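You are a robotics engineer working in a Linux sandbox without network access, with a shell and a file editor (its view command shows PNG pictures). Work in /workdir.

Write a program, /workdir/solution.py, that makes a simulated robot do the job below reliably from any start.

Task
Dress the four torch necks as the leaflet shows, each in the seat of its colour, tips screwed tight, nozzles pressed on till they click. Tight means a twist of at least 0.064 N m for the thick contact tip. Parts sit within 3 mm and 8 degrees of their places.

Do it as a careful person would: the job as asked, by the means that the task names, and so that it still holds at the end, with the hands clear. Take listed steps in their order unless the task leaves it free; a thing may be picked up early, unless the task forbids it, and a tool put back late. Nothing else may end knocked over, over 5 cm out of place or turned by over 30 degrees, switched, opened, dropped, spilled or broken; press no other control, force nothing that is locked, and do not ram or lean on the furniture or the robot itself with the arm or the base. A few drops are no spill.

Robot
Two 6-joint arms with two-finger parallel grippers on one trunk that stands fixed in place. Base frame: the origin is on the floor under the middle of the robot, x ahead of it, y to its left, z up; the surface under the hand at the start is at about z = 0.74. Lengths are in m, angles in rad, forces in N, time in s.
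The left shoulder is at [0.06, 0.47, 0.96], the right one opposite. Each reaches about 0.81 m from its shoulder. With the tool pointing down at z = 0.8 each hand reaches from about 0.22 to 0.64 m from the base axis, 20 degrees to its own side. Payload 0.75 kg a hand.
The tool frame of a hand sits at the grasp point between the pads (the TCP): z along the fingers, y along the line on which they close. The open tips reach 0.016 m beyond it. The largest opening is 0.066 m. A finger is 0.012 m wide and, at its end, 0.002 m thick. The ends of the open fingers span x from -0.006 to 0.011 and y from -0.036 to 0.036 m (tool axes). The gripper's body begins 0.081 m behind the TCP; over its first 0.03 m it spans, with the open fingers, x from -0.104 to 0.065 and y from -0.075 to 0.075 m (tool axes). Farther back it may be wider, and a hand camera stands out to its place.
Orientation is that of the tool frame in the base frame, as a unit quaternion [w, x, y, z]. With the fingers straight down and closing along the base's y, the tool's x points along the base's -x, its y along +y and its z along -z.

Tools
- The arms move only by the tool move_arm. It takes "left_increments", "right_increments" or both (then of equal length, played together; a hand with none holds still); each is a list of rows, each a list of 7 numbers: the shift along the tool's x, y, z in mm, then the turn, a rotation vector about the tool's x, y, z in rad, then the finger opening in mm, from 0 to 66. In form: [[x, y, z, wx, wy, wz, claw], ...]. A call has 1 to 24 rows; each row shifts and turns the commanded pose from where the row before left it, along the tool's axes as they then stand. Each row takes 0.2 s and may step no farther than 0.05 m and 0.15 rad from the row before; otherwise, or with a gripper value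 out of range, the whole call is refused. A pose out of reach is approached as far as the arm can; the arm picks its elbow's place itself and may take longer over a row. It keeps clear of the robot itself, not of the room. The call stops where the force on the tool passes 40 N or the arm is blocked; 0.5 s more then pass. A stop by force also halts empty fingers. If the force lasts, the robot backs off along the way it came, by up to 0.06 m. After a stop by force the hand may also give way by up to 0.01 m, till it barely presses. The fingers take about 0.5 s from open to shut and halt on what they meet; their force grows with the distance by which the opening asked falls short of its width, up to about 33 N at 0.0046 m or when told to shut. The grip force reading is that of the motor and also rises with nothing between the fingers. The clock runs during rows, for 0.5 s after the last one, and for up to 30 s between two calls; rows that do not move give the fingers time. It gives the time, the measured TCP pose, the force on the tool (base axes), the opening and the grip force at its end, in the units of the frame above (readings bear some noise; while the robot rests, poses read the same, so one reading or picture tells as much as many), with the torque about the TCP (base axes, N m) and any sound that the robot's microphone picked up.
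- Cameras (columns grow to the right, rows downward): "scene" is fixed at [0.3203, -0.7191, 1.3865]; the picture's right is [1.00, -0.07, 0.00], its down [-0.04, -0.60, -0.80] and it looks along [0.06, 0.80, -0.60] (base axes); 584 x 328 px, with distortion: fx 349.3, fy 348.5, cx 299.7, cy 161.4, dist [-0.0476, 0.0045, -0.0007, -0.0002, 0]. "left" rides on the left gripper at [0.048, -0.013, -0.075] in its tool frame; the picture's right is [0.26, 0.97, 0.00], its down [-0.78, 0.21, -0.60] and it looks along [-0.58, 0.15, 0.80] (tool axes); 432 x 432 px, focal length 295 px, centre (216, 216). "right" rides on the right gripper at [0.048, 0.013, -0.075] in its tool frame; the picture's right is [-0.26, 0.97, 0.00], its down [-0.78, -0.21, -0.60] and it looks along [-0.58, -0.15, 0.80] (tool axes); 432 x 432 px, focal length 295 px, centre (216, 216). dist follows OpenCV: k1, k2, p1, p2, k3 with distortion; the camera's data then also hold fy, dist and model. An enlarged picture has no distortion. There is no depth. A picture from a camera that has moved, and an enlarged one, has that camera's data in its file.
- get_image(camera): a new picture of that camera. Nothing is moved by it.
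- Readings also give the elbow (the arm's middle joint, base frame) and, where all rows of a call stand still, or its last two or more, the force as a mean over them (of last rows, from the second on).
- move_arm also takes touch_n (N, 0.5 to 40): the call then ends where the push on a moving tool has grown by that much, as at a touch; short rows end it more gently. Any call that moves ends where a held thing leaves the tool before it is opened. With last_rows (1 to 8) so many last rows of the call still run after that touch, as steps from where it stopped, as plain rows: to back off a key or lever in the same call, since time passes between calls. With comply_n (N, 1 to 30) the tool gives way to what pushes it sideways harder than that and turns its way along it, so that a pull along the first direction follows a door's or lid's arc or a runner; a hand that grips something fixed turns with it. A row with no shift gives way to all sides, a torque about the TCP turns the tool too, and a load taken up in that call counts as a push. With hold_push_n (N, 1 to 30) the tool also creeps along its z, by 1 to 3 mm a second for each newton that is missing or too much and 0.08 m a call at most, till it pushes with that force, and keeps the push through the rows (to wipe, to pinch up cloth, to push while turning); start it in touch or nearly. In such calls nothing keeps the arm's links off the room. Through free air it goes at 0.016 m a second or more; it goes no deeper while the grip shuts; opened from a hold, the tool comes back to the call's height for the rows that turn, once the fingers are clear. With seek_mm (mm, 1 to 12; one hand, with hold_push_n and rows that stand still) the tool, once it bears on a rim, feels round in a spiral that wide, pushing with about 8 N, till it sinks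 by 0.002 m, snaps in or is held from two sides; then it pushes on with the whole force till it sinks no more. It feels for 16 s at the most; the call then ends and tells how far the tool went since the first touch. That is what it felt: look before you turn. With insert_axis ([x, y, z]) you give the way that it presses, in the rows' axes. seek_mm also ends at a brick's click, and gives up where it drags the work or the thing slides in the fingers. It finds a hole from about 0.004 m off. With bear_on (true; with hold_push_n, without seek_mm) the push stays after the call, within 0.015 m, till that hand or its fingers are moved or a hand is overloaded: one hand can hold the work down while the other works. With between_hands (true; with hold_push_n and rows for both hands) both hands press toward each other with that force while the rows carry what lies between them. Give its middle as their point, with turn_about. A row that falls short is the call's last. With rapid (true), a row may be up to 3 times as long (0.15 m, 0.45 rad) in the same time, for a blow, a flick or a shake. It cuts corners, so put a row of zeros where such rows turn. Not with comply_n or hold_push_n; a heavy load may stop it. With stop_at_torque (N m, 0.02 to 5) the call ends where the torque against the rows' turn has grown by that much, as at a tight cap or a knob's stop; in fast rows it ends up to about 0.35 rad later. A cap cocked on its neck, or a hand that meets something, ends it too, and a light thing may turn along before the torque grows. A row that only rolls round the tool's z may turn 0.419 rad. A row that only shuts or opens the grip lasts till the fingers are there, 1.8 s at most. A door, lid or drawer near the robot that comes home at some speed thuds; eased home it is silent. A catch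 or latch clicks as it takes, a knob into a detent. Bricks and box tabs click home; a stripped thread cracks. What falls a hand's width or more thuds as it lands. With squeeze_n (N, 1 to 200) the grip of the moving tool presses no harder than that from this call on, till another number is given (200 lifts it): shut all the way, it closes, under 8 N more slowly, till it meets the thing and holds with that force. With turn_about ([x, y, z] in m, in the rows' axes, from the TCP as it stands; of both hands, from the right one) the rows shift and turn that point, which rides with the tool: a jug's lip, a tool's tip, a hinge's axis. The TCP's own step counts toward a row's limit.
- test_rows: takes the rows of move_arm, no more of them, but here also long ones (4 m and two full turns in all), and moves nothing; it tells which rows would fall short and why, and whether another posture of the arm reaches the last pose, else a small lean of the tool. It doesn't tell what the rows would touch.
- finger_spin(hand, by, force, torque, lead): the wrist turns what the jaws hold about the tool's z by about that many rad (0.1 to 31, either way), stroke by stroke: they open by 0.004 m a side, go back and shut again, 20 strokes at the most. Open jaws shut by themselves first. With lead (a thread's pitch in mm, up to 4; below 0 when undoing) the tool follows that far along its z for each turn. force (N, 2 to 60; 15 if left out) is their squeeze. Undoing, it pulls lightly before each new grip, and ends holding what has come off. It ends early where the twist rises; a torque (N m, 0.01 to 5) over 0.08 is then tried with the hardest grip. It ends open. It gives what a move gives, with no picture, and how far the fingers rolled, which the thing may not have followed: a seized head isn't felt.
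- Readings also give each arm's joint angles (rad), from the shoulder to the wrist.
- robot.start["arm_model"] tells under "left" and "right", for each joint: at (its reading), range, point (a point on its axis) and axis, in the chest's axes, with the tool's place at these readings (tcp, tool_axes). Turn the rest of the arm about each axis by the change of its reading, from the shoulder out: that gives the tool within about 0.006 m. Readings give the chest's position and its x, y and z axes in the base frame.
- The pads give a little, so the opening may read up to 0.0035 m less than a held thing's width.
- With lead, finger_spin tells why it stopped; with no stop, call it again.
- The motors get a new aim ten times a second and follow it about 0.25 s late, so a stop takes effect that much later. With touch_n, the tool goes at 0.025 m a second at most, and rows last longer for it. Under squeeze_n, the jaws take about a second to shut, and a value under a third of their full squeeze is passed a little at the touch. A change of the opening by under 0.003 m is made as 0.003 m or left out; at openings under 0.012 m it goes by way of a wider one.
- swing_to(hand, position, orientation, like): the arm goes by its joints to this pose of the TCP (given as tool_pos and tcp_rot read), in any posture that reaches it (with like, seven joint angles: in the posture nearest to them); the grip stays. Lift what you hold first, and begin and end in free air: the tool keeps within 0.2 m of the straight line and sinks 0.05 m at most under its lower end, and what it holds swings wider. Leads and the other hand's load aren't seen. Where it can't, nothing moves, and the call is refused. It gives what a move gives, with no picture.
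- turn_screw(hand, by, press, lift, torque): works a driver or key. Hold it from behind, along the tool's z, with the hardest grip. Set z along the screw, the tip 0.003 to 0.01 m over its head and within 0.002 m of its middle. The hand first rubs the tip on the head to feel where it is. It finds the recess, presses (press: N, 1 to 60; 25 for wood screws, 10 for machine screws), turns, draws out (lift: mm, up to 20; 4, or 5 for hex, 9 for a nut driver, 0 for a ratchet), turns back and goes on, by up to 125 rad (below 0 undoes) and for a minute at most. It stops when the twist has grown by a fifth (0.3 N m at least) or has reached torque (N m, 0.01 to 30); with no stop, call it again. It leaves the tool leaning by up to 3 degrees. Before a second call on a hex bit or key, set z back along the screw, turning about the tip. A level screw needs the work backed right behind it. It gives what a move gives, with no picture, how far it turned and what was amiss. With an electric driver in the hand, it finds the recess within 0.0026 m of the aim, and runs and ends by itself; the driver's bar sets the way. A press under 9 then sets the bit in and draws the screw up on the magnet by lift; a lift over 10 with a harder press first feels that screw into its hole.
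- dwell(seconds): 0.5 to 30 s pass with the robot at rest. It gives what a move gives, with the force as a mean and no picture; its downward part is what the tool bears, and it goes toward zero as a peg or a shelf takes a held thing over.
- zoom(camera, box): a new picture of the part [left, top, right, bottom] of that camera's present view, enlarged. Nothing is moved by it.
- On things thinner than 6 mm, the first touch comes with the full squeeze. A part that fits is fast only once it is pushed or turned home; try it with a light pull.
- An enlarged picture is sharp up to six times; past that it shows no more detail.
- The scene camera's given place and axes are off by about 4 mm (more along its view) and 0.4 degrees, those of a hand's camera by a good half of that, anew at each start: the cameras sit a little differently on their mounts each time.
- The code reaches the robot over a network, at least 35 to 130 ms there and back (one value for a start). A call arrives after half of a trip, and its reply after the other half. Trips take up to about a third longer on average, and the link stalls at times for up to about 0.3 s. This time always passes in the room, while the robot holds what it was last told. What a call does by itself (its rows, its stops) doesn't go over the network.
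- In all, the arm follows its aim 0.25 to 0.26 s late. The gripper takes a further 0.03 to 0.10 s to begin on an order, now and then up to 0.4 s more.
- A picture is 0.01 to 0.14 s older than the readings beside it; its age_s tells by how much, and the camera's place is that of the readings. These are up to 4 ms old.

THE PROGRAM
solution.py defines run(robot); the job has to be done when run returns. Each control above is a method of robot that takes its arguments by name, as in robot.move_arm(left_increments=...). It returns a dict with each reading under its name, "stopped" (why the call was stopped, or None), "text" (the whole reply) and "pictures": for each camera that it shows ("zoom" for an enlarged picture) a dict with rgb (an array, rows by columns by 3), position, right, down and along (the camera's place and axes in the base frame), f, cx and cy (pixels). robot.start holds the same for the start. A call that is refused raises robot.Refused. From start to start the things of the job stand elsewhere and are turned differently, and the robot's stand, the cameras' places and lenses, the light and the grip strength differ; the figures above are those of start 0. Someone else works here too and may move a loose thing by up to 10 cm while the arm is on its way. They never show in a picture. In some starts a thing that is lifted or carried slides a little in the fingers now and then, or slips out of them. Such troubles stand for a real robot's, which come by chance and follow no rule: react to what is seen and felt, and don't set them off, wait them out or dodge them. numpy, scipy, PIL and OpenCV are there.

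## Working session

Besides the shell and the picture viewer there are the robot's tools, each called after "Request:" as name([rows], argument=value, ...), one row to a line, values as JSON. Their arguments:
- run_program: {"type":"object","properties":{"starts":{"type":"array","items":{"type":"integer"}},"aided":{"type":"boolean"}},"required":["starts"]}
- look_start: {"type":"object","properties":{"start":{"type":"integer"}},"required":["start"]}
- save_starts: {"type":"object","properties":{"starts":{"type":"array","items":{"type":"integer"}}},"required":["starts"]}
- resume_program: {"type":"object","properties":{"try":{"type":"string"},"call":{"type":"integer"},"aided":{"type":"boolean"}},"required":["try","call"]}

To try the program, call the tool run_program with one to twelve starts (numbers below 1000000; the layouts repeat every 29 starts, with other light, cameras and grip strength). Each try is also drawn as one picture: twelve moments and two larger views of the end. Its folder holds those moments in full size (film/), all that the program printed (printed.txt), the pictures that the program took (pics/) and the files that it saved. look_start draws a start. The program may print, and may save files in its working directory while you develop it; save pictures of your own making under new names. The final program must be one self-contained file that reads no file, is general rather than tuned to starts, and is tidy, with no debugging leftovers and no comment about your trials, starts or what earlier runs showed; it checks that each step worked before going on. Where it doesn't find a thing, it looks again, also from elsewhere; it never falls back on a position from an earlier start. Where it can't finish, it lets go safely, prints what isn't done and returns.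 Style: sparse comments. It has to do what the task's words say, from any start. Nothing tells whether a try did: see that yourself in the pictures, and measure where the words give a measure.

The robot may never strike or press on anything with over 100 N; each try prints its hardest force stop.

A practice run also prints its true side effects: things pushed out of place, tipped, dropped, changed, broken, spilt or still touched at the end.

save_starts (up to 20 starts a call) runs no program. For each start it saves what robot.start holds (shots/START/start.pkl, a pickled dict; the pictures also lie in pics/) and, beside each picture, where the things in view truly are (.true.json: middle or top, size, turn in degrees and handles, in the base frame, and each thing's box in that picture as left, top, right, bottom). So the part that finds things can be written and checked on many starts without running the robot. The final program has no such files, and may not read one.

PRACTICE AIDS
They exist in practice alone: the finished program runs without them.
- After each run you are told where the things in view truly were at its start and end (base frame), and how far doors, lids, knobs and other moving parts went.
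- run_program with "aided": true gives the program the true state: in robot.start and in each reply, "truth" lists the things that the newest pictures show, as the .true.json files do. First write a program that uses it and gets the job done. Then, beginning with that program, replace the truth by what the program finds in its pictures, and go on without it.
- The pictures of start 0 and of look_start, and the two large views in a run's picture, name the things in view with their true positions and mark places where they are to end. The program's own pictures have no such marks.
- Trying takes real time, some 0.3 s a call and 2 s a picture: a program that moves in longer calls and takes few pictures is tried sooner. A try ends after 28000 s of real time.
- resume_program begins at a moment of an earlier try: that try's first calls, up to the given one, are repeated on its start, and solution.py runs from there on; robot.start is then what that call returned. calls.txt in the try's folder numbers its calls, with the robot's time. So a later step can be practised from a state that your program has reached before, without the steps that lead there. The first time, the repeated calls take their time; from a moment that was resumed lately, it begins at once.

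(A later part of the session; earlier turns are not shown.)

Request:
run_program(starts=[71,73])

```text
start 71: the program ran to its end; ended at 848 s after 500 calls; force stops 0; side effects: none; picture: runs/059_start71/film.png
truly, at the start (base frame, m): white torch neck middle [0.5, 0.265, 0.811], turned -70.0 degrees; insulator ring middle [0.366, 0.383, 0.745], turned 33.0 degrees; gas diffuser middle [0.611, 0.003, 0.749], turned -115.0 degrees; blue torch neck middle [0.36, 0.265, 0.811], turned -125.0 degrees; insulator ring middle [0.41, 0.19, 0.745], turned -10.0 degrees; gas diffuser middle [0.296, 0.074, 0.749], turned -64.0 degrees; red torch neck middle [0.57, 0.265, 0.811], turned -30.0 degrees; insulator ring middle [0.62, 0.082, 0.745], turned -18.0 degrees; gas diffuser middle [0.534, -0.216, 0.749], turned -92.0 degrees; green torch neck middle [0.43, 0.265, 0.811], turned -90.0 degrees; insulator ring middle [0.352, -0.037, 0.745], turned -80.0 degrees; gas diffuser middle [0.605, -0.232, 0.749], turned 86.0 degrees; thick contact tip middle [0.3, -0.01, 0.746], turned -63.0 degrees; wide gas nozzle middle [0.442, -0.134, 0.754], turned 165.0 degrees; thick contact tip middle [0.361, -0.155, 0.746], turned 164.0 degrees; wide gas nozzle middle [0.462, 0.0, 0.754], turned -170.0 degrees
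truly, at the end (base frame, m): white torch neck middle [0.525, 0.128, 0.819], turned -90.0 degrees; insulator ring middle [0.366, 0.383, 0.745], turned 33.0 degrees; blue torch neck middle [0.525, 0.056, 0.819], turned -91.0 degrees; insulator ring middle [0.41, 0.19, 0.745], turned -10.0 degrees; gas diffuser middle [0.296, 0.074, 0.749], turned -64.0 degrees; red torch neck middle [0.525, -0.016, 0.819], turned -90.0 degrees; green torch neck middle [0.525, -0.088, 0.819], turned 91.0 degrees; thick contact tip middle [0.3, -0.01, 0.746], turned -63.0 degrees; wide gas nozzle middle [0.469, 0.386, 0.754], turned -150.0 degrees; wide gas nozzle middle [0.362, -0.249, 0.754], turned 91.0 degrees; thick contact tip middle [0.475, 0.099, 0.746], turned 60.0 degrees; wide gas nozzle middle [0.468, -0.299, 0.754], turned -70.0 degrees; yellow roll box middle [0.335, -0.44, 0.755], turned -82.0 degrees; blue hose plug middle [0.295, 0.49, 0.747], turned -180.0 degrees; blue tip box middle [0.33, -0.538, 0.752], turned -96.0 degrees; yellow hose plug middle [0.34, 0.49, 0.747], turned -180.0 degrees
giving up: enough
cpu 122 calls 500

start 73: the program ran to its end; ended at 816 s after 448 calls; force stops 0; side effects: none; picture: runs/059_start73/film.png
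truly, at the start (base frame, m): white torch neck middle [0.5, 0.265, 0.811], turned -70.0 degrees; insulator ring middle [0.45, -0.104, 0.745], turned 147.0 degrees; gas diffuser middle [0.296, -0.065, 0.749], turned 113.0 degrees; blue torch neck middle [0.36, 0.265, 0.811], turned -125.0 degrees; insulator ring middle [0.614, 0.127, 0.745], turned 76.0 degrees; gas diffuser middle [0.595, -0.08, 0.749], turned 9.0 degrees; red torch neck middle [0.57, 0.265, 0.811], turned -30.0 degrees; insulator ring middle [0.422, -0.156, 0.745], turned -88.0 degrees; gas diffuser middle [0.61, -0.277, 0.749], turned 108.0 degrees; green torch neck middle [0.43, 0.265, 0.811], turned -90.0 degrees; insulator ring middle [0.558, -0.241, 0.745], turned -135.0 degrees; gas diffuser middle [0.629, -0.135, 0.749], turned -80.0 degrees; thick contact tip middle [0.337, -0.034, 0.746], turned -102.0 degrees; wide gas nozzle middle [0.295, -0.13, 0.754], turned -46.0 degrees; thick contact tip middle [0.363, -0.156, 0.746], turned -128.0 degrees; wide gas nozzle middle [0.319, -0.221, 0.754], turned -1.0 degrees
truly, at the end (base frame, m): white torch neck middle [0.525, 0.128, 0.819], turned -90.0 degrees; insulator ring middle [0.45, -0.104, 0.745], turned 147.0 degrees; gas diffuser middle [0.296, -0.065, 0.749], turned 113.0 degrees; blue torch neck middle [0.525, 0.056, 0.819], turned -90.0 degrees; insulator ring middle [0.311, 0.127, 0.745], turned 77.0 degrees; gas diffuser middle [0.33, -0.093, 0.749], turned 5.0 degrees; red torch neck middle [0.525, -0.016, 0.819], turned -91.0 degrees; insulator ring middle [0.422, -0.156, 0.745], turned -88.0 degrees; gas diffuser middle [0.61, -0.277, 0.749], turned 108.0 degrees; green torch neck middle [0.525, -0.088, 0.819], turned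 91.0 degrees; gas diffuser middle [0.629, -0.135, 0.749], turned -80.0 degrees; thick contact tip middle [0.337, -0.034, 0.746], turned -102.0 degrees; wide gas nozzle middle [0.295, -0.13, 0.754], turned -46.0 degrees; wide gas nozzle middle [0.319, -0.221, 0.754], turned -1.0 degrees; thick contact tip middle [0.42, -0.097, 0.746], turned 168.0 degrees; wide gas nozzle middle [0.366, -0.289, 0.754], turned 76.0 degrees
setback: stopped in row 6 (left hand): the held thing left the tool; the commanded pose is now the measured one
setback: the nozzle is not where it was seen
giving up: enough
cpu 227 calls 448
```

```bash
cd /workdir && for s in 71 73; do echo == $s; grep -A9 "PUT green neck the green" runs/059_start$s/notes.txt | cut -c1-170; n=$(grep "PUT green neck the green" runs/059_start$s/notes.txt | head -1 | cut -d' ' -f1 | tr -d '#'); awk -v n=$n '{k=substr($1,2)+0} (k>n+4 && k<n+28) || (!/^#/ && last>n && last<n+28) {print} /^#/{last=k}' runs/059_start$s/moves.txt | cut -c1-260; done
python - <<'E'
import glob,re,numpy as np
rows=[]
for f in sorted(glob.glob('runs/0[45]*_start*/notes.txt')):
    L=open(f).read().splitlines()
    for i,l in enumerate(L):
        m=re.search(r'PUT (\w+) neck the (\w+) seat (\w+) az (\S+) q (.*)',l)
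        if not m: continue
        seq=[]
        for k in L[i+1:i+60]:
            if re.search(r'^#\d+ \d+ [A-Z!]',k): break
            w=k.split(None,2)[2]
            if w.startswith(('sink','seek','letgo','confirm','UNSEEN')): seq.append(w)
        rows.append((f.split('/')[1],m.group(1),m.group(3),m.group(5),seq))
print(len(rows))
for r in rows:
    lg=[s for s in r[4] if s.startswith('letgo')]
    z=float(re.search(r'err \[(.*?)\]',lg[0]).group(1).split()[2]) if lg else 99
    if z>2.5 or any(s.startswith(('seek','UNSEEN')) for s in r[4]): print(r[0],r[1],r[2],r[3],' | '.join(re.sub(r' op .*','',s) for s in r[4])[:330])
E
```

```text
== 71
#410 709 PUT green neck the green seat left az 0 q [-49  65  44  -6  26   4]
#415 718   hand neck 0.89/578 [ 0.7 -0.  -0.6  1.1 17.3 -1.2] 
#416 718   hand neck 0.91/711 [ -0.3   0.1   0.4  -3.6 -10.9  -1.6] yaw 0.2
#416 718   locate target 0.70/81 [-0.5 -0.3 -0. ]
#423 726   sink [ 1.2 -0.9 -1.9] F [-8.4, 9.8, 2.3] op 0.0231
#424 732   seek [  1.1  -1.2 -17.6] F [-1.4, 2.4, 3.2]
#425 733   letgo [   0. -108.  752.] err [ 1.6 -2.5  0.2] op 0.0231 clicks 0
#429 736   locate target 0.78/173 [-0.5  0.3  0.2]
#429 736   confirm green neck 0.83/889 proud -0.71 home True
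#429 736 TAKE red neck [ 45. 245. 811.] left cost 0.0 tilt 38 az 5 op 33 skew 0.0 q [-28  37  94  52  29 -80]
#417 719.6 l n3 p [  -3.1 -106.5  827.7] q [-48.7  62.5  44.3  -6.3  27.5   4.9] F [8.3, -8.5, -4.6] M [0.08, 0.13, 0.0] op 0.0231 31.5  
#418 720.6 l n2 p [  -1.4 -106.1  828.5] q [-48.5  62.6  44.1  -6.4  27.3   5.5] F [-3.3, 4.4, -0.7] M [0.11, 0.09, -0.06] op 0.0231 32.2  
#419 721.6 l n2 p [  -2.8 -108.3  830.1] q [-48.8  62.5  44.2  -6.1  26.9   5.1] F [3.3, -4.1, -3.4] M [0.1, 0.07, 0.04] op 0.0231 31.9  
#420 722.6 l n2 p [  -2.8 -104.5  824.8] q [-48.6  62.3  45.3  -6.3  26.6   5.3] F [5.8, -7.4, -3.7] M [0.12, 0.09, -0.01] op 0.0231 31.9  
#421 723.9 l n3 p [  -1.5 -107.3  830.6] q [-48.6  62.5  44.   -6.2  27.2   5.2] F [-3.8, 3.5, -4.0] M [-0.06, -0.05, 0.05] op 0.0231 31.6  
#422 725.5 l n5 p [  -2.4 -107.5  823.9] q [-48.6  63.2  43.6  -6.7  27.3   5.6] F [-8.6, 9.3, -0.2] M [-0.1, -0.04, 0.02] op 0.0231 31.5  
#423 726.5 l n2 p [  -1.1 -107.5  823.6] q [-48.6  63.6  42.9  -6.6  27.7   5.7] F [-8.4, 9.8, 2.3] M [0.11, 0.06, 0.02] op 0.0231 32.2  
#424 731.8 l n2 p [  -1.4 -106.9  805.9] q [-48.3  64.3  46.4 -11.4  21.3  11.1] F [-1.4, 2.4, 3.2] M [0.04, -0.03, -0.04] op 0.0231 31.9 {'hold_push_n': 8, 'seek_mm': 3, 'insert_axis': [0.7596346905805906, -0.003121341221780786, 0.6503425205962682]} stopped i
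    left joints allow a turn about the tool's z of: [2.793, -3.142] | the left tool went since the first touch: [-0.0017, 0.002, -0.0178] | stopped in row 2 (left hand): it sank and bears again, or is held from two sides; the commanded pose is now the measured
#425 732.8 l n2 p [  -1.7 -107.   805.9] q [-48.4  64.3  46.5 -10.9  21.1  10.7] F [4.0, -4.4, -0.1] M [0.14, 0.15, -0.1] op 0.0231 31.7  
#426 734.1 l n2 p [  -0.7 -106.2  805.6] q [-48.4  64.3  46.5 -10.1  21.1  10. ] F [0.6, 0.2, -1.3] M [-0.09, -0.07, 0.01] op 0.0422 0.1 {'squeeze_n': 200} 
#427 735.7 l n5 p [-20.7 -75.8 834. ] q [-48.   52.4  65.1 -15.1  14.3  15.4] F [6.7, -8.5, -3.1] M [0.07, 0.11, 0.01] op 0.0422 0.0  
#430 740.9 l n18 p [ 18.1 242.4 840.4] q [-30.   30.   99.9  50.1  30.2 -79. ] F [-4.3, 2.8, 0.6] M [-0.05, -0.02, -0.07] op 0.053 0.0  
#432 742.6 l n2 p [ 18.7 241.6 840.1] q [-30.   30.1  99.8  49.9  30.  -78.8] F [-2.3, 2.1, 1.8] M [0.06, 0.05, 0.04] op 0.0411 0.0 {'squeeze_n': 200} 
#433 744.3 l n5 p [ 38.6 242.8 822.3] q [-28.7  34.8  95.2  49.5  29.5 -77.2] F [-4.7, 2.1, 1.4] M [-0.02, 0.02, 0.14] op 0.0411 0.0  
#434 745.3 l n2 p [ 38.6 243.8 821.4] q [-28.6  34.9  95.3  49.8  29.5 -76.9] F [-0.1, -0.5, 1.4] M [-0.1, -0.02, 0.03] op 0.0411 0.1  
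#435 746.3 l n2 p [ 38.4 244.9 820.9] q [-28.6  34.9  95.3  49.8  29.7 -76.3] F [2.2, -0.6, -0.5] M [-0.07, 0.02, 0.04] op 0.0411 0.0  
#436 747.3 l n2 p [ 36.2 243.4 820.1] q [-28.9  34.8  95.6  50.2  29.8 -76.7] F [3.3, -1.0, -0.1] M [-0.05, -0.01, -0.06] op 0.0411 0.0  
#437 748.5 l n3 p [ 45.2 246.8 809.2] q [-27.9  37.   94.   51.   28.7 -78. ] F [-4.0, 1.8, 2.1] M [0.07, 0.06, 0.05] op 0.0411 0.0  
== 73
#330 636 PUT green neck the green seat left az 0 q [-50  63  49  -2  19   5]
#335 645   hand neck 0.84/575 [ 0.6 -0.  -0.8 -0.1 19.8  0.2] 
#336 645   hand neck 0.82/704 [ -0.5   0.1   0.7  58.5 -15.9  50.5] yaw -0.5
#336 645   locate target 0.74/69 [-0.  -0.2  0. ]
#340 650   sink [-0.8  0.7 -7.8] F [-7.0, 8.6, 1.0] op 0.0231
#342 652   letgo [   0. -108.  752.] err [ 0.1 -0.2  0.8] op 0.0231 clicks 0
#346 654   locate target 0.71/136 [-0.5  0.3  0.8]
#346 654   confirm green neck 0.74/903 proud -0.31 home True
#346 654 TAKE red neck [ 45. 245. 811.] left cost 0.0 tilt 38 az -90 op 33 skew 0.0 q [-10  47  75 -43  59 106]
#348 660   refit neck 0.66/494 [-0.  -1.4  0.2]
#337 646.4 l n3 p [  -1.7 -107.7  829.5] q [-50.6  60.3  49.2  -0.4  20.4   3.6] F [-0.9, 1.4, 1.0] M [0.13, 0.07, -0.03] op 0.0231 32.7  
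#338 647.4 l n2 p [  -1.5 -106.9  827.1] q [-50.6  60.5  49.3  -0.   20.3   3.5] F [-3.3, 3.4, -0.8] M [0.12, 0.08, -0.05] op 0.0231 32.4  
#339 648.5 l n3 p [  -1.8 -106.3  821.5] q [-50.6  61.   49.2  -0.1  20.1   3.1] F [-4.2, 3.9, -0.4] M [-0.16, -0.01, -0.04] op 0.0231 32.2  
#340 649.5 l n2 p [  -1.9 -105.9  816. ] q [-50.6  61.6  48.8  -0.4  20.4   3.1] F [-7.0, 8.6, 1.0] M [-0.08, -0.14, 0.06] op 0.0231 32.4  
#341 650.9 l n4 p [  -1.4 -105.8  810.2] q [-50.5  62.3  48.4  -1.   20.2   3.5] F [-5.3, 5.5, 2.1] M [0.14, 0.13, -0.03] op 0.0231 31.9  
#342 651.8 l n2 p [  -1.  -106.4  805. ] q [-50.5  63.1  48.2  -1.1  19.5   3.6] F [-11.8, 13.3, 2.1] M [0.09, 0.0, -0.08] op 0.0231 32.3  
#343 653.0 l n2 p [   0.  -108.4  808.8] q [-50.4  63.1  47.7  -1.8  19.4   4. ] F [-7.8, 7.6, 2.1] M [0.05, 0.13, 0.03] op 0.042 0.0 {'squeeze_n': 200} 
#344 654.5 l n5 p [-20.9 -80.6 840.6] q [-50.2  51.1  65.5  -4.2  13.    6.3] F [5.8, -8.9, -3.4] M [0.05, 0.05, 0.01] op 0.042 0.0  
#347 660.0 l n20 p [ 46.5 268.5 840. ] q [ -6.7  43.4  75.3 -42.8  63.7 105.6] F [-3.5, 0.4, 1.7] M [0.02, 0.1, -0.01] op 0.0531 0.0  
#349 661.5 l n2 p [ 46.7 268.4 839.9] q [ -6.7  43.4  75.2 -42.8  63.7 105.5] F [-4.7, 1.5, 0.7] M [-0.01, -0.07, -0.03] op 0.0412 0.0 {'squeeze_n': 200} 
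#350 663.0 l n5 p [ 44.8 252.2 818.5] q [ -9.   45.4  75.3 -42.3  60.4 105.1] F [-0.4, -0.5, 1.4] M [-0.09, 0.04, -0.07] op 0.0412 0.0  
#351 664.0 l n2 p [ 45.3 255.5 817.8] q [ -8.6  45.4  75.6 -42.6  60.3 105.2] F [7.0, -1.1, -2.6] M [0.08, 0.05, 0.04] op 0.0412 0.1  
#352 665.0 l n2 p [ 44.2 253.1 817.8] q [ -8.9  45.4  75.5 -42.3  60.4 105. ] F [3.8, -0.6, -3.4] M [-0.04, -0.08, 0.06] op 0.0412 0.1  
#353 665.9 l n2 p [ 44.7 253.1 820.1] q [ -8.9  45.   75.7 -42.3  60.1 105.1] F [4.7, -1.3, -2.0] M [-0.06, -0.02, -0.02] op 0.0412 0.1  
#354 667.1 l n3 p [ 45.8 245.2 808.3] q [ -9.7  46.9  74.6 -42.9  59.5 105.1] F [-5.6, 1.6, 2.5] M [0.03, -0.02, -0.1] op 0.0412 0.0  
#355 669.3 l n2 p [ 46.6 243.8 808.4] q [ -9.8  46.9  74.6 -43.1  59.1 104.9] F [-3.6, 0.8, 2.9] M [0.11, 0.02, 0.06] op 0.0235 9.7 {'squeeze_n': 12} 
#356 670.2 l n2 p [ 46.4 243.8 808.4] q [ -9.8  47.   74.5 -43.   59.3 104.7] F [-4.9, 1.1, 2.5] M [0.11, 0.02, 0.04] op 0.0231 32.3 {'squeeze_n': 200} 
#357 671.8 l n5 p [ 43.4 246.6 842.7] q [ -9.6  43.2  74.2 -41.1  63.  101.2] F [3.6, -0.7, -6.9] M [-0.07, 0.03, 0.06] op 0.0231 32.5  
201
041_start10 blue left [-28  43  74 -25  67  99] sink [ 4.  -2.4  0.9] F [-7.4, 4.9, 8.1] | seek [ -4.3   1.1 -19.8] F [4.4, -1.8, 2.6] | letgo [  0.  36. 752.] err [-0.8 -1.   1.1] | confirm blue neck 0.88/957 proud 0.07 home True
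041_start12 white left [-28  53  54 -26  72  91] sink [ 0.8 -1.  -1.9] F [-4.2, 1.9, -0.1] | seek [ -0.6  -0.1 -17.7] F [1.1, -0.2, 1.1] | letgo [  0. 108. 752.] err [ 0.4 -0.7  0. ] | confirm white neck 0.70/939 proud 0.5 home True
041_start12 green left [-49  64  44  -8  25  11] sink [ 0.1 -0.2 -1.2] F [-3.7, 5.5, 2.2] | seek [  1.4  -1.  -17.2] F [-1.4, 2.5, 4.2] | letgo [   0. -108.  752.] err [ 2.1 -1.8  0.9] | confirm green neck 0.82/860 proud -0.21 home True
041_start12 red left [-46  53  61   0  28   3] sink [-0.4  0.7 -1.8] F [-5.9, 5.0, 1.0] | seek [  2.7  -2.3 -18. ] F [-3.6, 3.0, 9.0] | letgo [  0. -36. 752.] err [ 2.4 -1.3 -0. ] | confirm red neck 0.87/765 proud -0.23 home True
041_start14 red left [-49  43  73  11  40 -25] sink [-0.5  1.4 -1.3] F [-5.0, 5.8, -1.4] | seek [  2.7  -1.8 -18.1] F [-4.2, 0.3, 7.4] | letgo [  0. -36. 752.] err [ 2.2 -0.9  0.1] | confirm red neck 0.91/755 proud 0.33 home True
041_start15 green left [-51  62  51   3  16  -2] sink [-1.   0.  -4.3] F [-6.5, 8.7, 0.1] | letgo [   0. -108.  752.] err [ 1.2 -0.6  3.5] | confirm green neck 0.94/904 proud 0.19 home True
041_start15 red left [-47  52  64   4  25  -3] sink [-1.3 -2.1 -0.7] F [-4.3, 4.7, 0.5] | seek [  4.2   0.7 -19.6] F [-6.7, 2.1, 8.4] | letgo [  0. -36. 752.] err [ 2.1 -1.2 -0. ] | confirm red neck 0.92/620 proud -0.22 home True
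041_start15 blue left [-50  48  70  41  40 -68] sink [ 0.   0.7 -2.2] F [-1.4, 1.9, -0.2] | seek [  4.1   0.  -17.9] F [1.3, -8.8, 6.9] | letgo [  0.  36. 752.] err [ 3.3 -0.3  0.2] | confirm blue neck 0.95/585 proud 0.01 home True
041_start17 white left [-50  51  57   0  45  -6] sink [ 0.   0.  -2.4] F [-5.2, 6.1, 0.3] | seek [  2.5  -2.6 -18.7] F [1.4, -1.2, 10.0] | letgo [  0. 108. 752.] err [ 2.  -1.9 -0.9] | confirm white neck 0.80/895 proud 0.4 home True
041_start2 red left [-59  63  41  35  68 -83] sink [-0.6  0.3 -1.4] F [2.4, -3.5, -0.5] | seek [  3.2  -0.8 -17.9] F [9.4, -19.9, 4.0] | letgo [  0. -36. 752.] err [ 1.9 -0.4  0.4] | confirm red neck 0.90/477 proud 0.18 home True
041_start3 green left [-50  62  50  -1  18   4] sink [-0.9 -1.  -1.6] F [-9.4, 12.0, 3.8] | seek [  2.   -0.4 -18.2] F [-2.9, 2.9, 3.4] | letgo [   0. -108.  752.] err [ 1.6 -1.6  0.4] | confirm green neck 0.86/888 proud -0.73 home True
041_start3 red left [-47  53  61   3  29  -1] sink [ 0.1  1.3 -2.3] F [0.4, 0.6, -0.2] | seek [  1.7  -1.6 -17.6] F [-10.5, 3.4, 8.1] | letgo [  0. -36. 752.] err [ 1.7 -0.8 -0.2] | confirm red neck 0.91/386 proud 0.15 home True
041_start9 red right [ 33  33  92 -21  37  51] sink [ 0.5 -0.  -1.9] F [-4.9, -2.4, 2.1] | seek [  1.7   0.7 -17.4] F [-10.5, -8.7, 10.8] | letgo [  0. -36. 752.] err [2.5 0.5 0.4] | confirm red neck 0.92/836 proud 0.31 home True
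042_start12 white left [-28  53  54 -25  72  91] sink [ 0.9 -0.6 -2. ] F [-10.3, 5.3, 2.4] | seek [ -0.2  -0.3 -17.6] F [4.5, -1.3, 2.6] | letgo [  0. 108. 752.] err [ 0.5 -0.7  0.2] | confirm white neck 0.74/932 proud 0.32 home True
042_start12 green left [-50  63  49  -2  19   5] sink [ 0.8 -1.  -1. ] F [-6.8, 8.7, 2.8] | seek [  0.3  -0.4 -18.4] F [-0.9, 2.0, 2.5] | letgo [   0. -108.  752.] err [ 1.4 -1.9  0.6] | confirm green neck 0.86/834 proud -0.39 home True
042_start12 red left [-46  53  61   2  29   0] sink [ 0.1  0.  -2. ] F [-0.4, 0.9, 0.6] | seek [  2.7  -2.  -17.9] F [-7.8, 3.6, 10.2] | letgo [  0. -36. 752.] err [ 2.5 -2.5 -0.4] | confirm red neck 0.84/666 proud -0.24 home True
042_start12 blue left [-52  50  74  65  40 -95] sink [-0.6  1.2 -0.9] F [-2.6, 4.7, 2.0] | seek [  2.7  -1.6 -18.8] F [-3.2, 3.0, 10.0] | letgo [  0.  36. 752.] err [ 1.3 -0.  -0.2] | confirm blue neck 0.90/636 proud 0.25 home True
042_start15 white left [-28  52  55 -25  70  91] sink [-1.1  0.3 -1.3] F [-2.0, 1.6, -0.7] | seek [  1.6  -2.5 -18.3] F [-13.6, 5.0, 7.8] | letgo [  0. 108. 752.] err [ 0.3 -2.1  0.7] | confirm white neck 0.67/863 proud -0.36 home True
042_start15 green left [-51  62  51   0  17   3] sink [ 1.   1.4 -0.4] F [-4.8, 5.1, 0.8] | seek [  1.1  -3.1 -20.3] F [-5.4, 8.4, 12.9] | letgo [   0. -108.  752.] err [ 1.5 -1.9 -0.9] | confirm green neck 0.95/680 proud -0.01 home True
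042_start15 blue left [-50  48  71  42  38 -69] sink [ 0.5 -0.1 -1.8] F [-3.3, 3.4, 0.3] | seek [  1.7  -0.  -18. ] F [3.1, -8.0, 6.7] | letgo [  0.  36. 752.] err [ 1.8 -1.   0.3] | confirm blue neck 0.91/593 proud -0.25 home True
042_start17 blue right [ 36  44  72  24  56 -78] sink [ 0.3  0.2 -2.4] F [-1.3, -1.3, -0.8] | seek [ -0.2   2.  -18.2] F [-0.8, 2.1, 6.0] | letgo [  0.  36. 752.] err [-0.3  1.9 -0.2] | confirm blue neck 0.90/863 proud 0.08 home True
042_start19 green right [ 20  33 129 -29 -44  11] sink [-0.1  0.7 -1.9] F [-1.8, -2.2, 5.2] | seek [  1.3   0.2 -17.8] F [-6.9, -6.9, 13.8] | letgo [   0. -108.  752.] err [ 1.2  0.8 -0.2] | confirm green neck 0.94/705 proud -0.04 home True
042_start19 white left [-50  51  58   1  44  -9] sink [-1.7  1.9 -1.3] F [-6.1, 7.2, -1.8] | seek [  2.8  -3.4 -18.9] F [-1.2, 1.7, 6.6] | letgo [  0. 108. 752.] err [ 1.3 -1.8  0.1] | confirm white neck 0.85/887 proud 0.03 home True
042_start29 white left [-28  54  53 -25  73  85] sink [ 0.9 -0.1  0.7] F [0.6, -0.2, 0.1] | seek [ -0.5  -0.9 -20.2] F [-12.6, 7.1, 9.8] | letgo [  0. 108. 752.] err [ 0.1 -1.2  0.4] | confirm white neck 0.69/884 proud 0.19 home True
042_start29 green left [-50  64  47   0  21  -3] sink [-0.5 -0.4  0.7] F [-2.1, 3.9, -0.3] | seek [  3.2  -2.1 -20.7] F [5.1, -7.3, 4.6] | letgo [   0. -108.  752.] err [ 2.  -2.  -0.3] | confirm green neck 0.86/703 proud -0.15 home True
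042_start29 red left [-45  54  59  -7  31   8] sink [ 1.1  0.3 -2.3] F [-6.5, 7.3, 1.6] | seek [ 3.2 -4.  -4.9] F [-0.4, 1.2, 1.0]
042_start29 red left [-49  55  57  15  34 -26] sink [-1.1  1.4 -1. ] F [-5.7, 6.5, 1.1] | seek [  3.2  -1.8 -18.4] F [1.3, -6.1, 5.7] | letgo [  0. -36. 752.] err [ 2.  -0.5  0.3] | confirm red neck 0.82/466 proud -0.0 home True
042_start29 blue left [ -53   50   74   67   40 -103] sink [ 2.  -0.2 -0.8] F [-1.4, 0.0, 0.8] | seek [  0.6  -0.5 -18.7] F [2.1, -4.5, 5.2] | letgo [  0.  36. 752.] err [ 2.6 -0.2  0.3] | confirm blue neck 0.85/681 proud -0.66 home True
042_start30 green left [-35  52  57 -21  58  68] sink [-0.8  1.  -1.4] F [-0.1, -0.3, -0.4] | seek [  0.7  -2.5 -18.8] F [-14.1, 9.7, 10.0] | letgo [  0. 108. 752.] err [ 0.3 -1.5  0.4] | UNSEEN green neck 0.17/697 proud 0.0 home False | confirm green neck 0.88/772 proud 0.18 home True
042_start30 green right [ 33  42 109 -10 -33   4] sink [ 0.4 -0.5 -1.6] F [-1.5, -1.1, 2.9] | seek [  1.5   1.  -17.8] F [-3.1, -3.5, 2.3] | letgo [   0. -108.  752.] err [1.5 0.4 0.3] | confirm green neck 0.93/793 proud 0.03 home True
042_start33 blue right [ 35  44  70  24  59 -70] sink [ 0.5 -0.  -1.3] F [0.8, 1.0, -0.6] | seek [ -0.5   1.7 -18.8] F [-0.9, -1.2, 3.2] | letgo [  0.  36. 752.] err [-0.2  1.5  0.1] | confirm blue neck 0.89/924 proud 0.25 home True
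042_start33 white left [-56  48  91 -42 -28  26] sink [ 0.3 -0.5 -1.9] F [-2.9, 2.3, 3.1] | seek [  1.3  -1.6 -19.7] F [2.0, -1.4, 8.7] | letgo [  0. 108. 752.] err [ 1.1  0.1 -1.7] | confirm white neck 0.84/491 proud 0.08 home True
042_start36 green left [-51  62  51  -1  17   0] sink [ 0.3 -0.6 -2.2] F [-7.0, 8.2, 3.2] | seek [  2.   -3.  -17.4] F [-16.7, 16.5, 16.5] | letgo [   0. -108.  752.] err [ 2.4 -3.7  0.2] | confirm green neck 0.92/705 proud -0.27 home True
042_start36 red left [-46  52  62  -6  27   9] sink [ 0.3 -0.9  1. ] F [-1.9, 2.2, -1.0] | seek [  2.1  -1.  -19.9] F [-5.1, 4.9, 1.6] | letgo [  0. -36. 752.] err [ 2.  -3.1  0.9] | confirm red neck 0.87/891 proud -0.09 home True
042_start42 white left [-27  56  49 -27  78  87] sink [ 0.4  0.1 -2.1] F [-5.9, 4.1, 2.4] | seek [ 1.  -0.7 -1.5] F [-10.7, 4.5, 10.4] | sink [-1.2 -0.8 -1. ] F [-8.2, 4.6, 1.0] | seek [  1.2   1.7 -18.9] F [0.0, 0.6, 0.0] | letgo [  0. 108. 752.] err [-0.1  0.6  0.2] | confirm white neck 0.67/930 proud 0.67 home True
042_start42 green left [-53  64  54  82  17 -92] sink [-0.1  0.4 -5.6] F [-3.0, 3.1, 1.4] | letgo [   0. -108.  752.] err [0.7 0.  2.7] | confirm green neck 0.85/813 proud -0.34 home True
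042_start45 green left [-45  54  59 -36  40  63] sink [ 0.9  0.3 -1.9] F [-4.7, 5.2, 0.8] | seek [ -0.4  -2.4 -18.5] F [-7.4, 7.7, 9.1] | letgo [   0. -108.  752.] err [ 0.5 -1.5 -0.2] | confirm green neck 0.87/790 proud 0.44 home True
042_start45 red left [-48  42  75   3  35  -4] sink [ 1.1 -0.3 -1.7] F [-6.5, 7.2, 4.5] | seek [  1.6  -1.2 -18. ] F [-0.5, 0.1, 1.8] | letgo [  0. -36. 752.] err [ 2.6 -1.9  0.2] | confirm red neck 0.90/939 proud 0.5 home True
042_start6 green left [-37  56  55 -37  48  68] sink [ 0.4 -1.   0.7] F [-2.0, 2.1, -0.5] | seek [ -0.1   0.2 -20.5] F [-4.5, 2.9, 0.4] | letgo [   0. -108.  752.] err [ 0.1 -1.2  0. ] | confirm green neck 0.87/875 proud 0.1 home True
042_start6 red left [-46  48  64  24  51 -58] sink [ 0.3  0.  -2.1] F [-0.9, -0.5, 1.7] | seek [  1.3  -0.4 -17.2] F [-5.9, -3.5, 5.3] | letgo [  0. -36. 752.] err [ 1.8  0.4 -0.2] | confirm red neck 0.48/622 proud 0.64 home True
047_start31 red left [-58  63  42  36  67 -84] sink [-0.1 -0.1 -2.1] F [-2.4, 4.8, 1.7] | seek [  2.2  -0.8 -17.1] F [-4.9, -1.0, 7.4] | letgo [  0. -36. 752.] err [ 2.4 -0.4  0.4]
047_start32 red left [-47  54  58   3  32  -2] sink [ 1.6  0.4 -1.4] F [-8.3, 8.8, -0.1] | seek [  2.9  -3.2 -12.4] F [-1.1, 1.9, 2.8] | letgo [  0. -36. 752.] err [ 4.7 -3.7  5.1] | confirm red neck 0.78/890 proud 0.19 home True
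047_start35 green left [-37  56  55 -38  47  70] sink [-1.9  0.6 -1.7] F [-7.9, 6.7, -0.2] | seek [  1.9  -3.8 -19.5] F [6.0, -4.7, 6.3] | letgo [   0. -108.  752.] err [-0.  -1.6 -0.2] | confirm green neck 0.68/790 proud -0.1 home True
047_start35 blue left [-26  51  59 -25  72  96] sink [ 0.4  0.3 -1. ] F [-0.8, -0.5, -0.6] | seek [  0.4  -1.8 -19.3] F [-15.1, 6.5, 7.7] | letgo [  0.  36. 752.] err [ 0.5 -0.7  0.2] | confirm blue neck 0.80/901 proud 0.29 home True
047_start37 red left [-49  55  51  21  54 -49] sink [ 0.7 -0.7 -2. ] F [-10.3, 9.9, 2.5] | seek [  1.4  -0.  -17.2] F [0.4, -0.9, 2.9] | letgo [  0. -36. 752.] err [ 2.  -0.4  0.5] | confirm red neck 0.71/933 proud -0.8 home True
047_start38 white right [ 42  42  81 -15  23  26] sink [ 0.6  1.2 -2.2] F [-6.2, -5.4, 3.3] | seek [  1.7   0.1 -17.4] F [-1.0, -0.7, 3.7] | letgo [  0. 108. 752.] err [2.3 1.5 0.1] | confirm white neck 0.69/878 proud -0.71 home True
047_start38 blue right [ 27  47  65  27  62 -78] sink [-1.1 -0.2 -1.9] F [-4.5, -2.2, 0.5] | seek [  1.6   1.9 -18.7] F [2.9, -6.2, 6.6] | letgo [  0.  36. 752.] err [-0.2  1.7 -0. ] | UNSEEN blue neck 0.31/861 proud 0.0 home False | confirm blue neck 0.88/805 proud 0.15 home True
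047_start38 red right [ 33  33  92 -22  37  53] sink [-0.2 -0.3 -1.8] F [-3.3, -1.6, 0.1] | seek [  2.5   0.5 -17.9] F [-9.6, -6.3, 10.8] | letgo [  0. -36. 752.] err [ 2.   0.7 -0.1] | confirm red neck 0.91/899 proud 0.7 home True
047_start39 green left [-40  49  68 -38  45  71] sink [-0.4  0.4 -2. ] F [-5.1, 3.7, 0.7] | seek [  1.   -1.5 -18.8] F [0.9, -5.1, 9.0] | letgo [   0. -108.  752.] err [-0.4 -0.7 -0. ] | confirm green neck 0.92/607 proud 0.08 home True
047_start39 blue left [-28  43  73 -27  68 101] sink [ 0.8 -0.7 -1.8] F [-2.2, 3.3, 3.5] | seek [ -0.9  -0.5 -17.9] F [0.6, -1.4, 2.7] | letgo [  0.  36. 752.] err [-0.4 -1.4  0.5] | confirm blue neck 0.90/944 proud 0.24 home True
047_start40 white right [ 44  42  82 -19  20  27] sink [-0.6  0.5 -1.6] F [-0.3, -0.2, 1.7] | seek [  2.5   0.2 -17.6] F [-2.4, -1.7, 3.2] | letgo [  0. 108. 752.] err [2.9 0.9 0.8] | confirm white neck 0.86/881 proud 0.16 home True
047_start41 white left [-28  53  54 -26  72  91] sink [-0.7 -0.2 -1.7] F [-7.6, 5.1, -2.0] | seek [  1.7  -0.2 -17.8] F [-8.8, -1.8, 9.4] | letgo [  0. 108. 752.] err [ 1.1 -0.4  0.6] | confirm white neck 0.55/535 proud -0.41 home True
047_start41 red left [-47  53  61   3  29  -2] 
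047_start41 blue left [-41  53  52  -3  57  15] sink [ 1.5 -1.1  1.3] F [-4.8, 6.1, 4.7] | seek [-0.3 -0.6 -2.9] F [0.2, -3.3, 7.3] | sink [ 1.2 -0.7  0.4] F [-2.9, 3.4, 8.0] | seek [ 0.9  0.1 -1.6] F [-3.4, 1.6, 5.8]
047_start44 white left [-28  52  56 -25  70  92] sink [ 0.1  0.7 -1.6] F [-3.3, 2.4, -1.0] | seek [ -0.2  -1.1 -18.1] F [-12.2, -2.5, 9.1] | letgo [  0. 108. 752.] err [ 0.1 -0.4  0.5] | confirm white neck 0.76/641 proud 0.55 home True
047_start44 red left [-47  53  62   2  26   0] sink [-1.2 -0.9 -0.2] F [-1.4, 2.8, 1.3] | seek [  4.1  -0.5 -19. ] F [-0.1, -0.2, 3.8] | letgo [  0. -36. 752.] err [ 3.  -2.6  0.4] | confirm red neck 0.84/874 proud -0.25 home True
047_start46 blue right [ 35  44  70  24  58 -80] sink [ 0.7  0.9 -2.4] F [-6.6, -5.7, 1.5] | seek [ -0.   -0.1 -17.2] F [0.2, 0.7, 2.1] | letgo [  0.  36. 752.] err [0.  0.6 0.4] | confirm blue neck 0.93/944 proud 0.19 home True
047_start46 white left [-50  51  56   0  45  -9] sink [-1.3  1.7 -1.1] F [-7.1, 9.1, -1.4] | seek [  2.8  -2.5 -18.1] F [2.9, -14.4, 5.8] | letgo [  0. 108. 752.] err [ 1.4 -0.7  0.1] | UNSEEN white neck 0.38/659 proud -0.36 home False | confirm white neck 0.70/851 proud -0.98 home True
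047_start47 white right [ 42  44  77 -12  28  16] sink [-0.9  0.3 -0.9] F [-5.5, -4.2, 0.6] | seek [  2.5   0.4 -19. ] F [3.3, -2.6, 7.7] | letgo [  0. 108. 752.] err [ 1.3  1.2 -0.4] | confirm white neck 0.76/659 proud -0.27 home True
055_start48 white left [-50  51  58   0  45  -7] sink [-1.  -0.2 -1.1] F [-2.8, 2.3, -0.6] | seek [  3.7  -1.9 -18.2] F [-3.5, 4.0, 0.3] | letgo [  0. 108. 752.] err [ 2.8 -2.6 -0. ] | confirm white neck 0.82/935 proud 0.45 home True
055_start48 red right [ 42  32  94 -25  38  59] sink [-0.1  0.8 -2.2] F [-1.4, -1.4, 1.6] | seek [  1.4   0.2 -17.5] F [-2.2, -0.5, 9.4] | letgo [  0. -36. 752.] err [ 1.5 -0.1 -0.1] | confirm red neck 0.90/949 proud 0.61 home True
055_start58 white left [-28  53  53 -25  73  85] sink [-0.3  0.9 -2. ] F [-5.3, 3.0, 1.6] | seek [ -0.   -1.6 -17.3] F [-8.3, 1.2, 8.1] | letgo [  0. 108. 752.] err [-0.5 -0.5  0.6] | confirm white neck 0.70/898 proud 0.28 home True
055_start58 green left [-50  64  48   1  20  -5] sink [ 1.  -0.4  1.1] F [-3.3, 4.9, -0.4] | seek [  0.6  -1.6 -19.9] F [-4.0, 3.0, 2.1] | letgo [   0. -108.  752.] err [ 1.9 -2.   0.7] | confirm green neck 0.85/844 proud -0.64 home True
055_start58 red left [-45  55  57  -8  33  10] sink [ 0.6  1.2 -0.8] F [-1.2, 0.7, -1.0] | seek [  2.2  -2.4 -19. ] F [-1.7, -1.0, 10.6] | letgo [  0. -36. 752.] err [ 1.6 -0.8 -0.3] | confirm red neck 0.91/847 proud -0.36 home True
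055_start58 blue left [ -51   48   80   74   32 -104] sink [ 0.4  1.2 -2.2] F [-2.1, 4.2, 0.5] | seek [  1.4  -0.5 -18.2] F [-0.7, 0.4, 0.3] | letgo [  0.  36. 752.] err [ 1.1 -0.1 -0.7] | confirm blue neck 0.85/860 proud -0.7 home True
055_start59 green left [-35  51  57 -21  58  66] sink [ 0.4  0.  -1.2] F [0.1, -0.5, 0.1] | seek [  0.2  -2.5 -19.1] F [-15.1, 10.1, 9.5] | letgo [  0. 108. 752.] err [ 0.4 -2.4  0.5] | confirm green neck 0.91/896 proud 0.15 home True
055_start59 red left [-56  61  54  49  25 -59] sink [-0.  -0.2 -1.6] F [-4.2, 6.7, 1.5] | seek [  2.8  -1.6 -18.3] F [-10.5, 4.8, 12.6] | letgo [  0. -36. 752.] err [ 2.6 -1.3 -0.3] | confirm red neck 0.78/649 proud -0.44 home True
055_start59 blue left [-53  51  83 -53 -25  44] sink [ 0.8 -1.  -2.8] F [-0.8, 1.2, -0.4] | letgo [  0.  36. 752.] err [ 1.2 -0.9  2.8] | confirm blue neck 0.93/822 proud -0.08 home True
055_start59 white left [-37  48  64 -17  49  51] sink [-0.5  0.1 -2.1] F [-2.5, 2.5, 1.4] | seek [  1.8  -2.3 -17.6] F [-13.7, 8.6, 11.2] | letgo [  0. 108. 752.] err [ 1.2 -2.8  0.2] | confirm white neck 0.76/906 proud 0.32 home True
055_start60 green left [-43  64  47 -56  45  76] sink [-0.1 -2.2  3.7] F [2.6, -2.4, -0.7] | seek [  0.3  -1.1 -24. ] F [3.3, -2.0, 1.0] | letgo [   0. -108.  752.] err [ 0.1 -3.1 -0.1] | confirm green neck 0.95/878 proud 0.08 home True
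055_start60 red left [-58  63  40  34  69 -83] sink [-0.  -0.2  1. ] F [-4.8, 8.0, -1.4] | seek [  3.8  -0.5 -20.1] F [-2.9, -8.0, 11.5] | letgo [  0. -36. 752.] err [ 2.8 -0.6  0.4] | confirm red neck 0.86/839 proud -0.09 home True
055_start61 white left [-28  53  53 -25  73  91] sink [-1.1  0.7 -0.9] F [-5.2, 2.8, -0.6] | seek [  1.3  -2.6 -18.6] F [-1.0, -1.1, 12.0] | letgo [  0. 108. 752.] err [ 0.  -1.8  0.2] | confirm white neck 0.73/787 proud 0.26 home True
055_start61 blue left [-53  51  73  66  43 -97] sink [-0.2  1.  -1.2] F [-3.2, 4.2, 1.1] | seek [  2.4  -1.1 -19.2] F [-3.2, 2.4, 11.6] | letgo [  0.  36. 752.] err [ 0.3  0.4 -0.1] | confirm blue neck 0.87/817 proud -0.61 home True
055_start62 white left [-57  48  90 -50 -28  32] sink [ 0.1  0.5 -1.5] F [-0.7, 1.2, 1.7] | seek [  2.8  -2.8 -18.7] F [-2.8, 3.0, 2.8] | letgo [  0. 108. 752.] err [ 1.5 -0.4  0.1] | confirm white neck 0.80/730 proud -0.38 home True
055_start63 green left [-41  48  71 -39  41  70] sink [-1.5  0.2 -2.2] F [-3.8, 3.3, 1.7] | seek [  1.    1.2 -21. ] F [0.3, -7.1, 8.9] | letgo [   0. -108.  752.] err [-0.9  3.  -2.5] | confirm green neck 0.81/790 proud -0.04 home True
055_start63 red left [-45  53  48   9  79 -77] sink [ 1.  -0.3  0.8] F [-4.8, 4.4, 2.6] | seek [ 1.5 -0.6 -4. ] F [5.5, -7.0, 10.3] | sink [-1.1  1.  -3.5] F [-6.6, 6.2, 0.8] | seek [ -0.8   3.1 -17.9] F [-6.3, 5.9, -3.2] | letgo [  0. -36. 752.] err [ 0.4  1.9 -2.4]
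055_start64 red left [-46  48  63  24  53 -57] sink [-0.7  0.4 -1.5] F [-5.0, 5.1, 1.8] | seek [  2.2  -0.8 -17.5] F [-10.0, 11.8, 11.0] | letgo [  0. -36. 752.] err [ 2.6 -0.3  0.4] | confirm red neck 0.91/941 proud 0.6 home True
055_start65 green left [-51  62  52   3  14  -5] sink [ 0.4 -0.4 -1.8] F [-8.9, 11.4, 3.6] | seek [ -0.3  -0.4 -17.9] F [-2.6, 3.9, 3.7] | letgo [   0. -108.  752.] err [ 0.9 -1.4  0.5] | confirm green neck 0.78/907 proud -0.29 home True
055_start66 green left [-38  66  43 -51  49  77] sink [-1.   1.9 -0.9] F [-7.6, 5.2, -0.2] | seek [ 1.1 -0.8 -7.8] F [1.9, -1.9, -0.4] | letgo [   0. -108.  752.] err [-0.9  2.3  4. ] | confirm green neck 0.92/911 proud 0.41 home True
055_start66 red left [-49  55  50  20  56 -49] sink [ 0.5 -0.7 -1.4] F [-7.4, 8.7, 0.1] | seek [  1.6  -0.5 -17.3] F [-3.1, 1.3, 0.9] | letgo [  0. -36. 752.] err [ 2.1 -1.   0.6] | confirm red neck 0.90/929 proud 0.53 home True
055_start66 blue left [-39  41  76   1  37  -1] sink [-0.9  1.  -1.3] F [-1.2, 0.8, -0.1] | seek [  2.1  -1.2 -18.1] F [-10.6, 9.2, 11.6] | letgo [  0.  36. 752.] err [ 1.  -0.5  0.1] | confirm blue neck 0.89/947 proud 0.7 home True
055_start67 green right [  0  43 102 -93 -57  43] sink [-1.3  0.1 -1.4] F [-3.6, 0.3, 4.0] | seek [  2.2   2.4 -18.3] F [0.2, -0.6, 0.9] | letgo [   0. -108.  752.] err [0.8 1.3 0.7] | confirm green neck 0.98/784 proud 0.08 home True
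055_start67 white right [ 42  42  81 -16  23  26] sink [-0.6 -0.3 -1.7] F [-0.7, -0.4, 1.3] | seek [  1.3   1.2 -17.6] F [8.5, -0.8, 8.6] | letgo [  0. 108. 752.] err [0.7 0.9 0.2] | confirm white neck 0.73/787 proud -0.33 home True
055_start67 blue right [ 26  46  67  28  61 -78] sink [-0.7 -0.2 -2.4] F [-1.5, -1.5, 0.9] | seek [  1.3   1.4 -17.2] F [-12.3, -9.9, 11.1] | letgo [  0.  36. 752.] err [0.6 1.4 0.3] | confirm blue neck 0.89/942 proud 0.1 home True
059_start71 green left [-49  65  44  -6  26   4] sink [ 1.2 -0.9 -1.9] F [-8.4, 9.8, 2.3] | seek [  1.1  -1.2 -17.6] F [-1.4, 2.4, 3.2] | letgo [   0. -108.  752.] err [ 1.6 -2.5  0.2] | confirm green neck 0.83/889 proud -0.71 home True
059_start71 red left [-43  57  52 -13  40  18] sink [ 2.1 -0.4  1.7] F [1.0, -0.3, -0.2] | seek [  0.3  -1.7 -21.1] F [-4.1, 3.1, 0.3] | letgo [  0. -36. 752.] err [ 1.5 -2.2  0.3] | confirm red neck 0.81/865 proud -0.01 home True
059_start71 blue left [-52  52  70  62  46 -97] sink [ 0.3  0.4 -1.6] F [-2.9, 4.4, 2.0] | seek [  1.7  -1.6 -18.7] F [2.1, -4.9, 6.6] | letgo [  0.  36. 752.] err [ 1.  -0.6 -0. ] | confirm blue neck 0.79/884 proud -0.77 home True
059_start73 red left [-47  52  63   4  26  -1] sink [ 0.9  0.5 -2.2] F [-0.5, 1.3, -0.4] | seek [  2.4  -1.8 -18.5] F [-3.3, -1.6, 5.5] | letgo [  0. -36. 752.] err [ 2.5 -1.6 -0.7] | confirm red neck 0.84/785 proud -0.27 home True
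```

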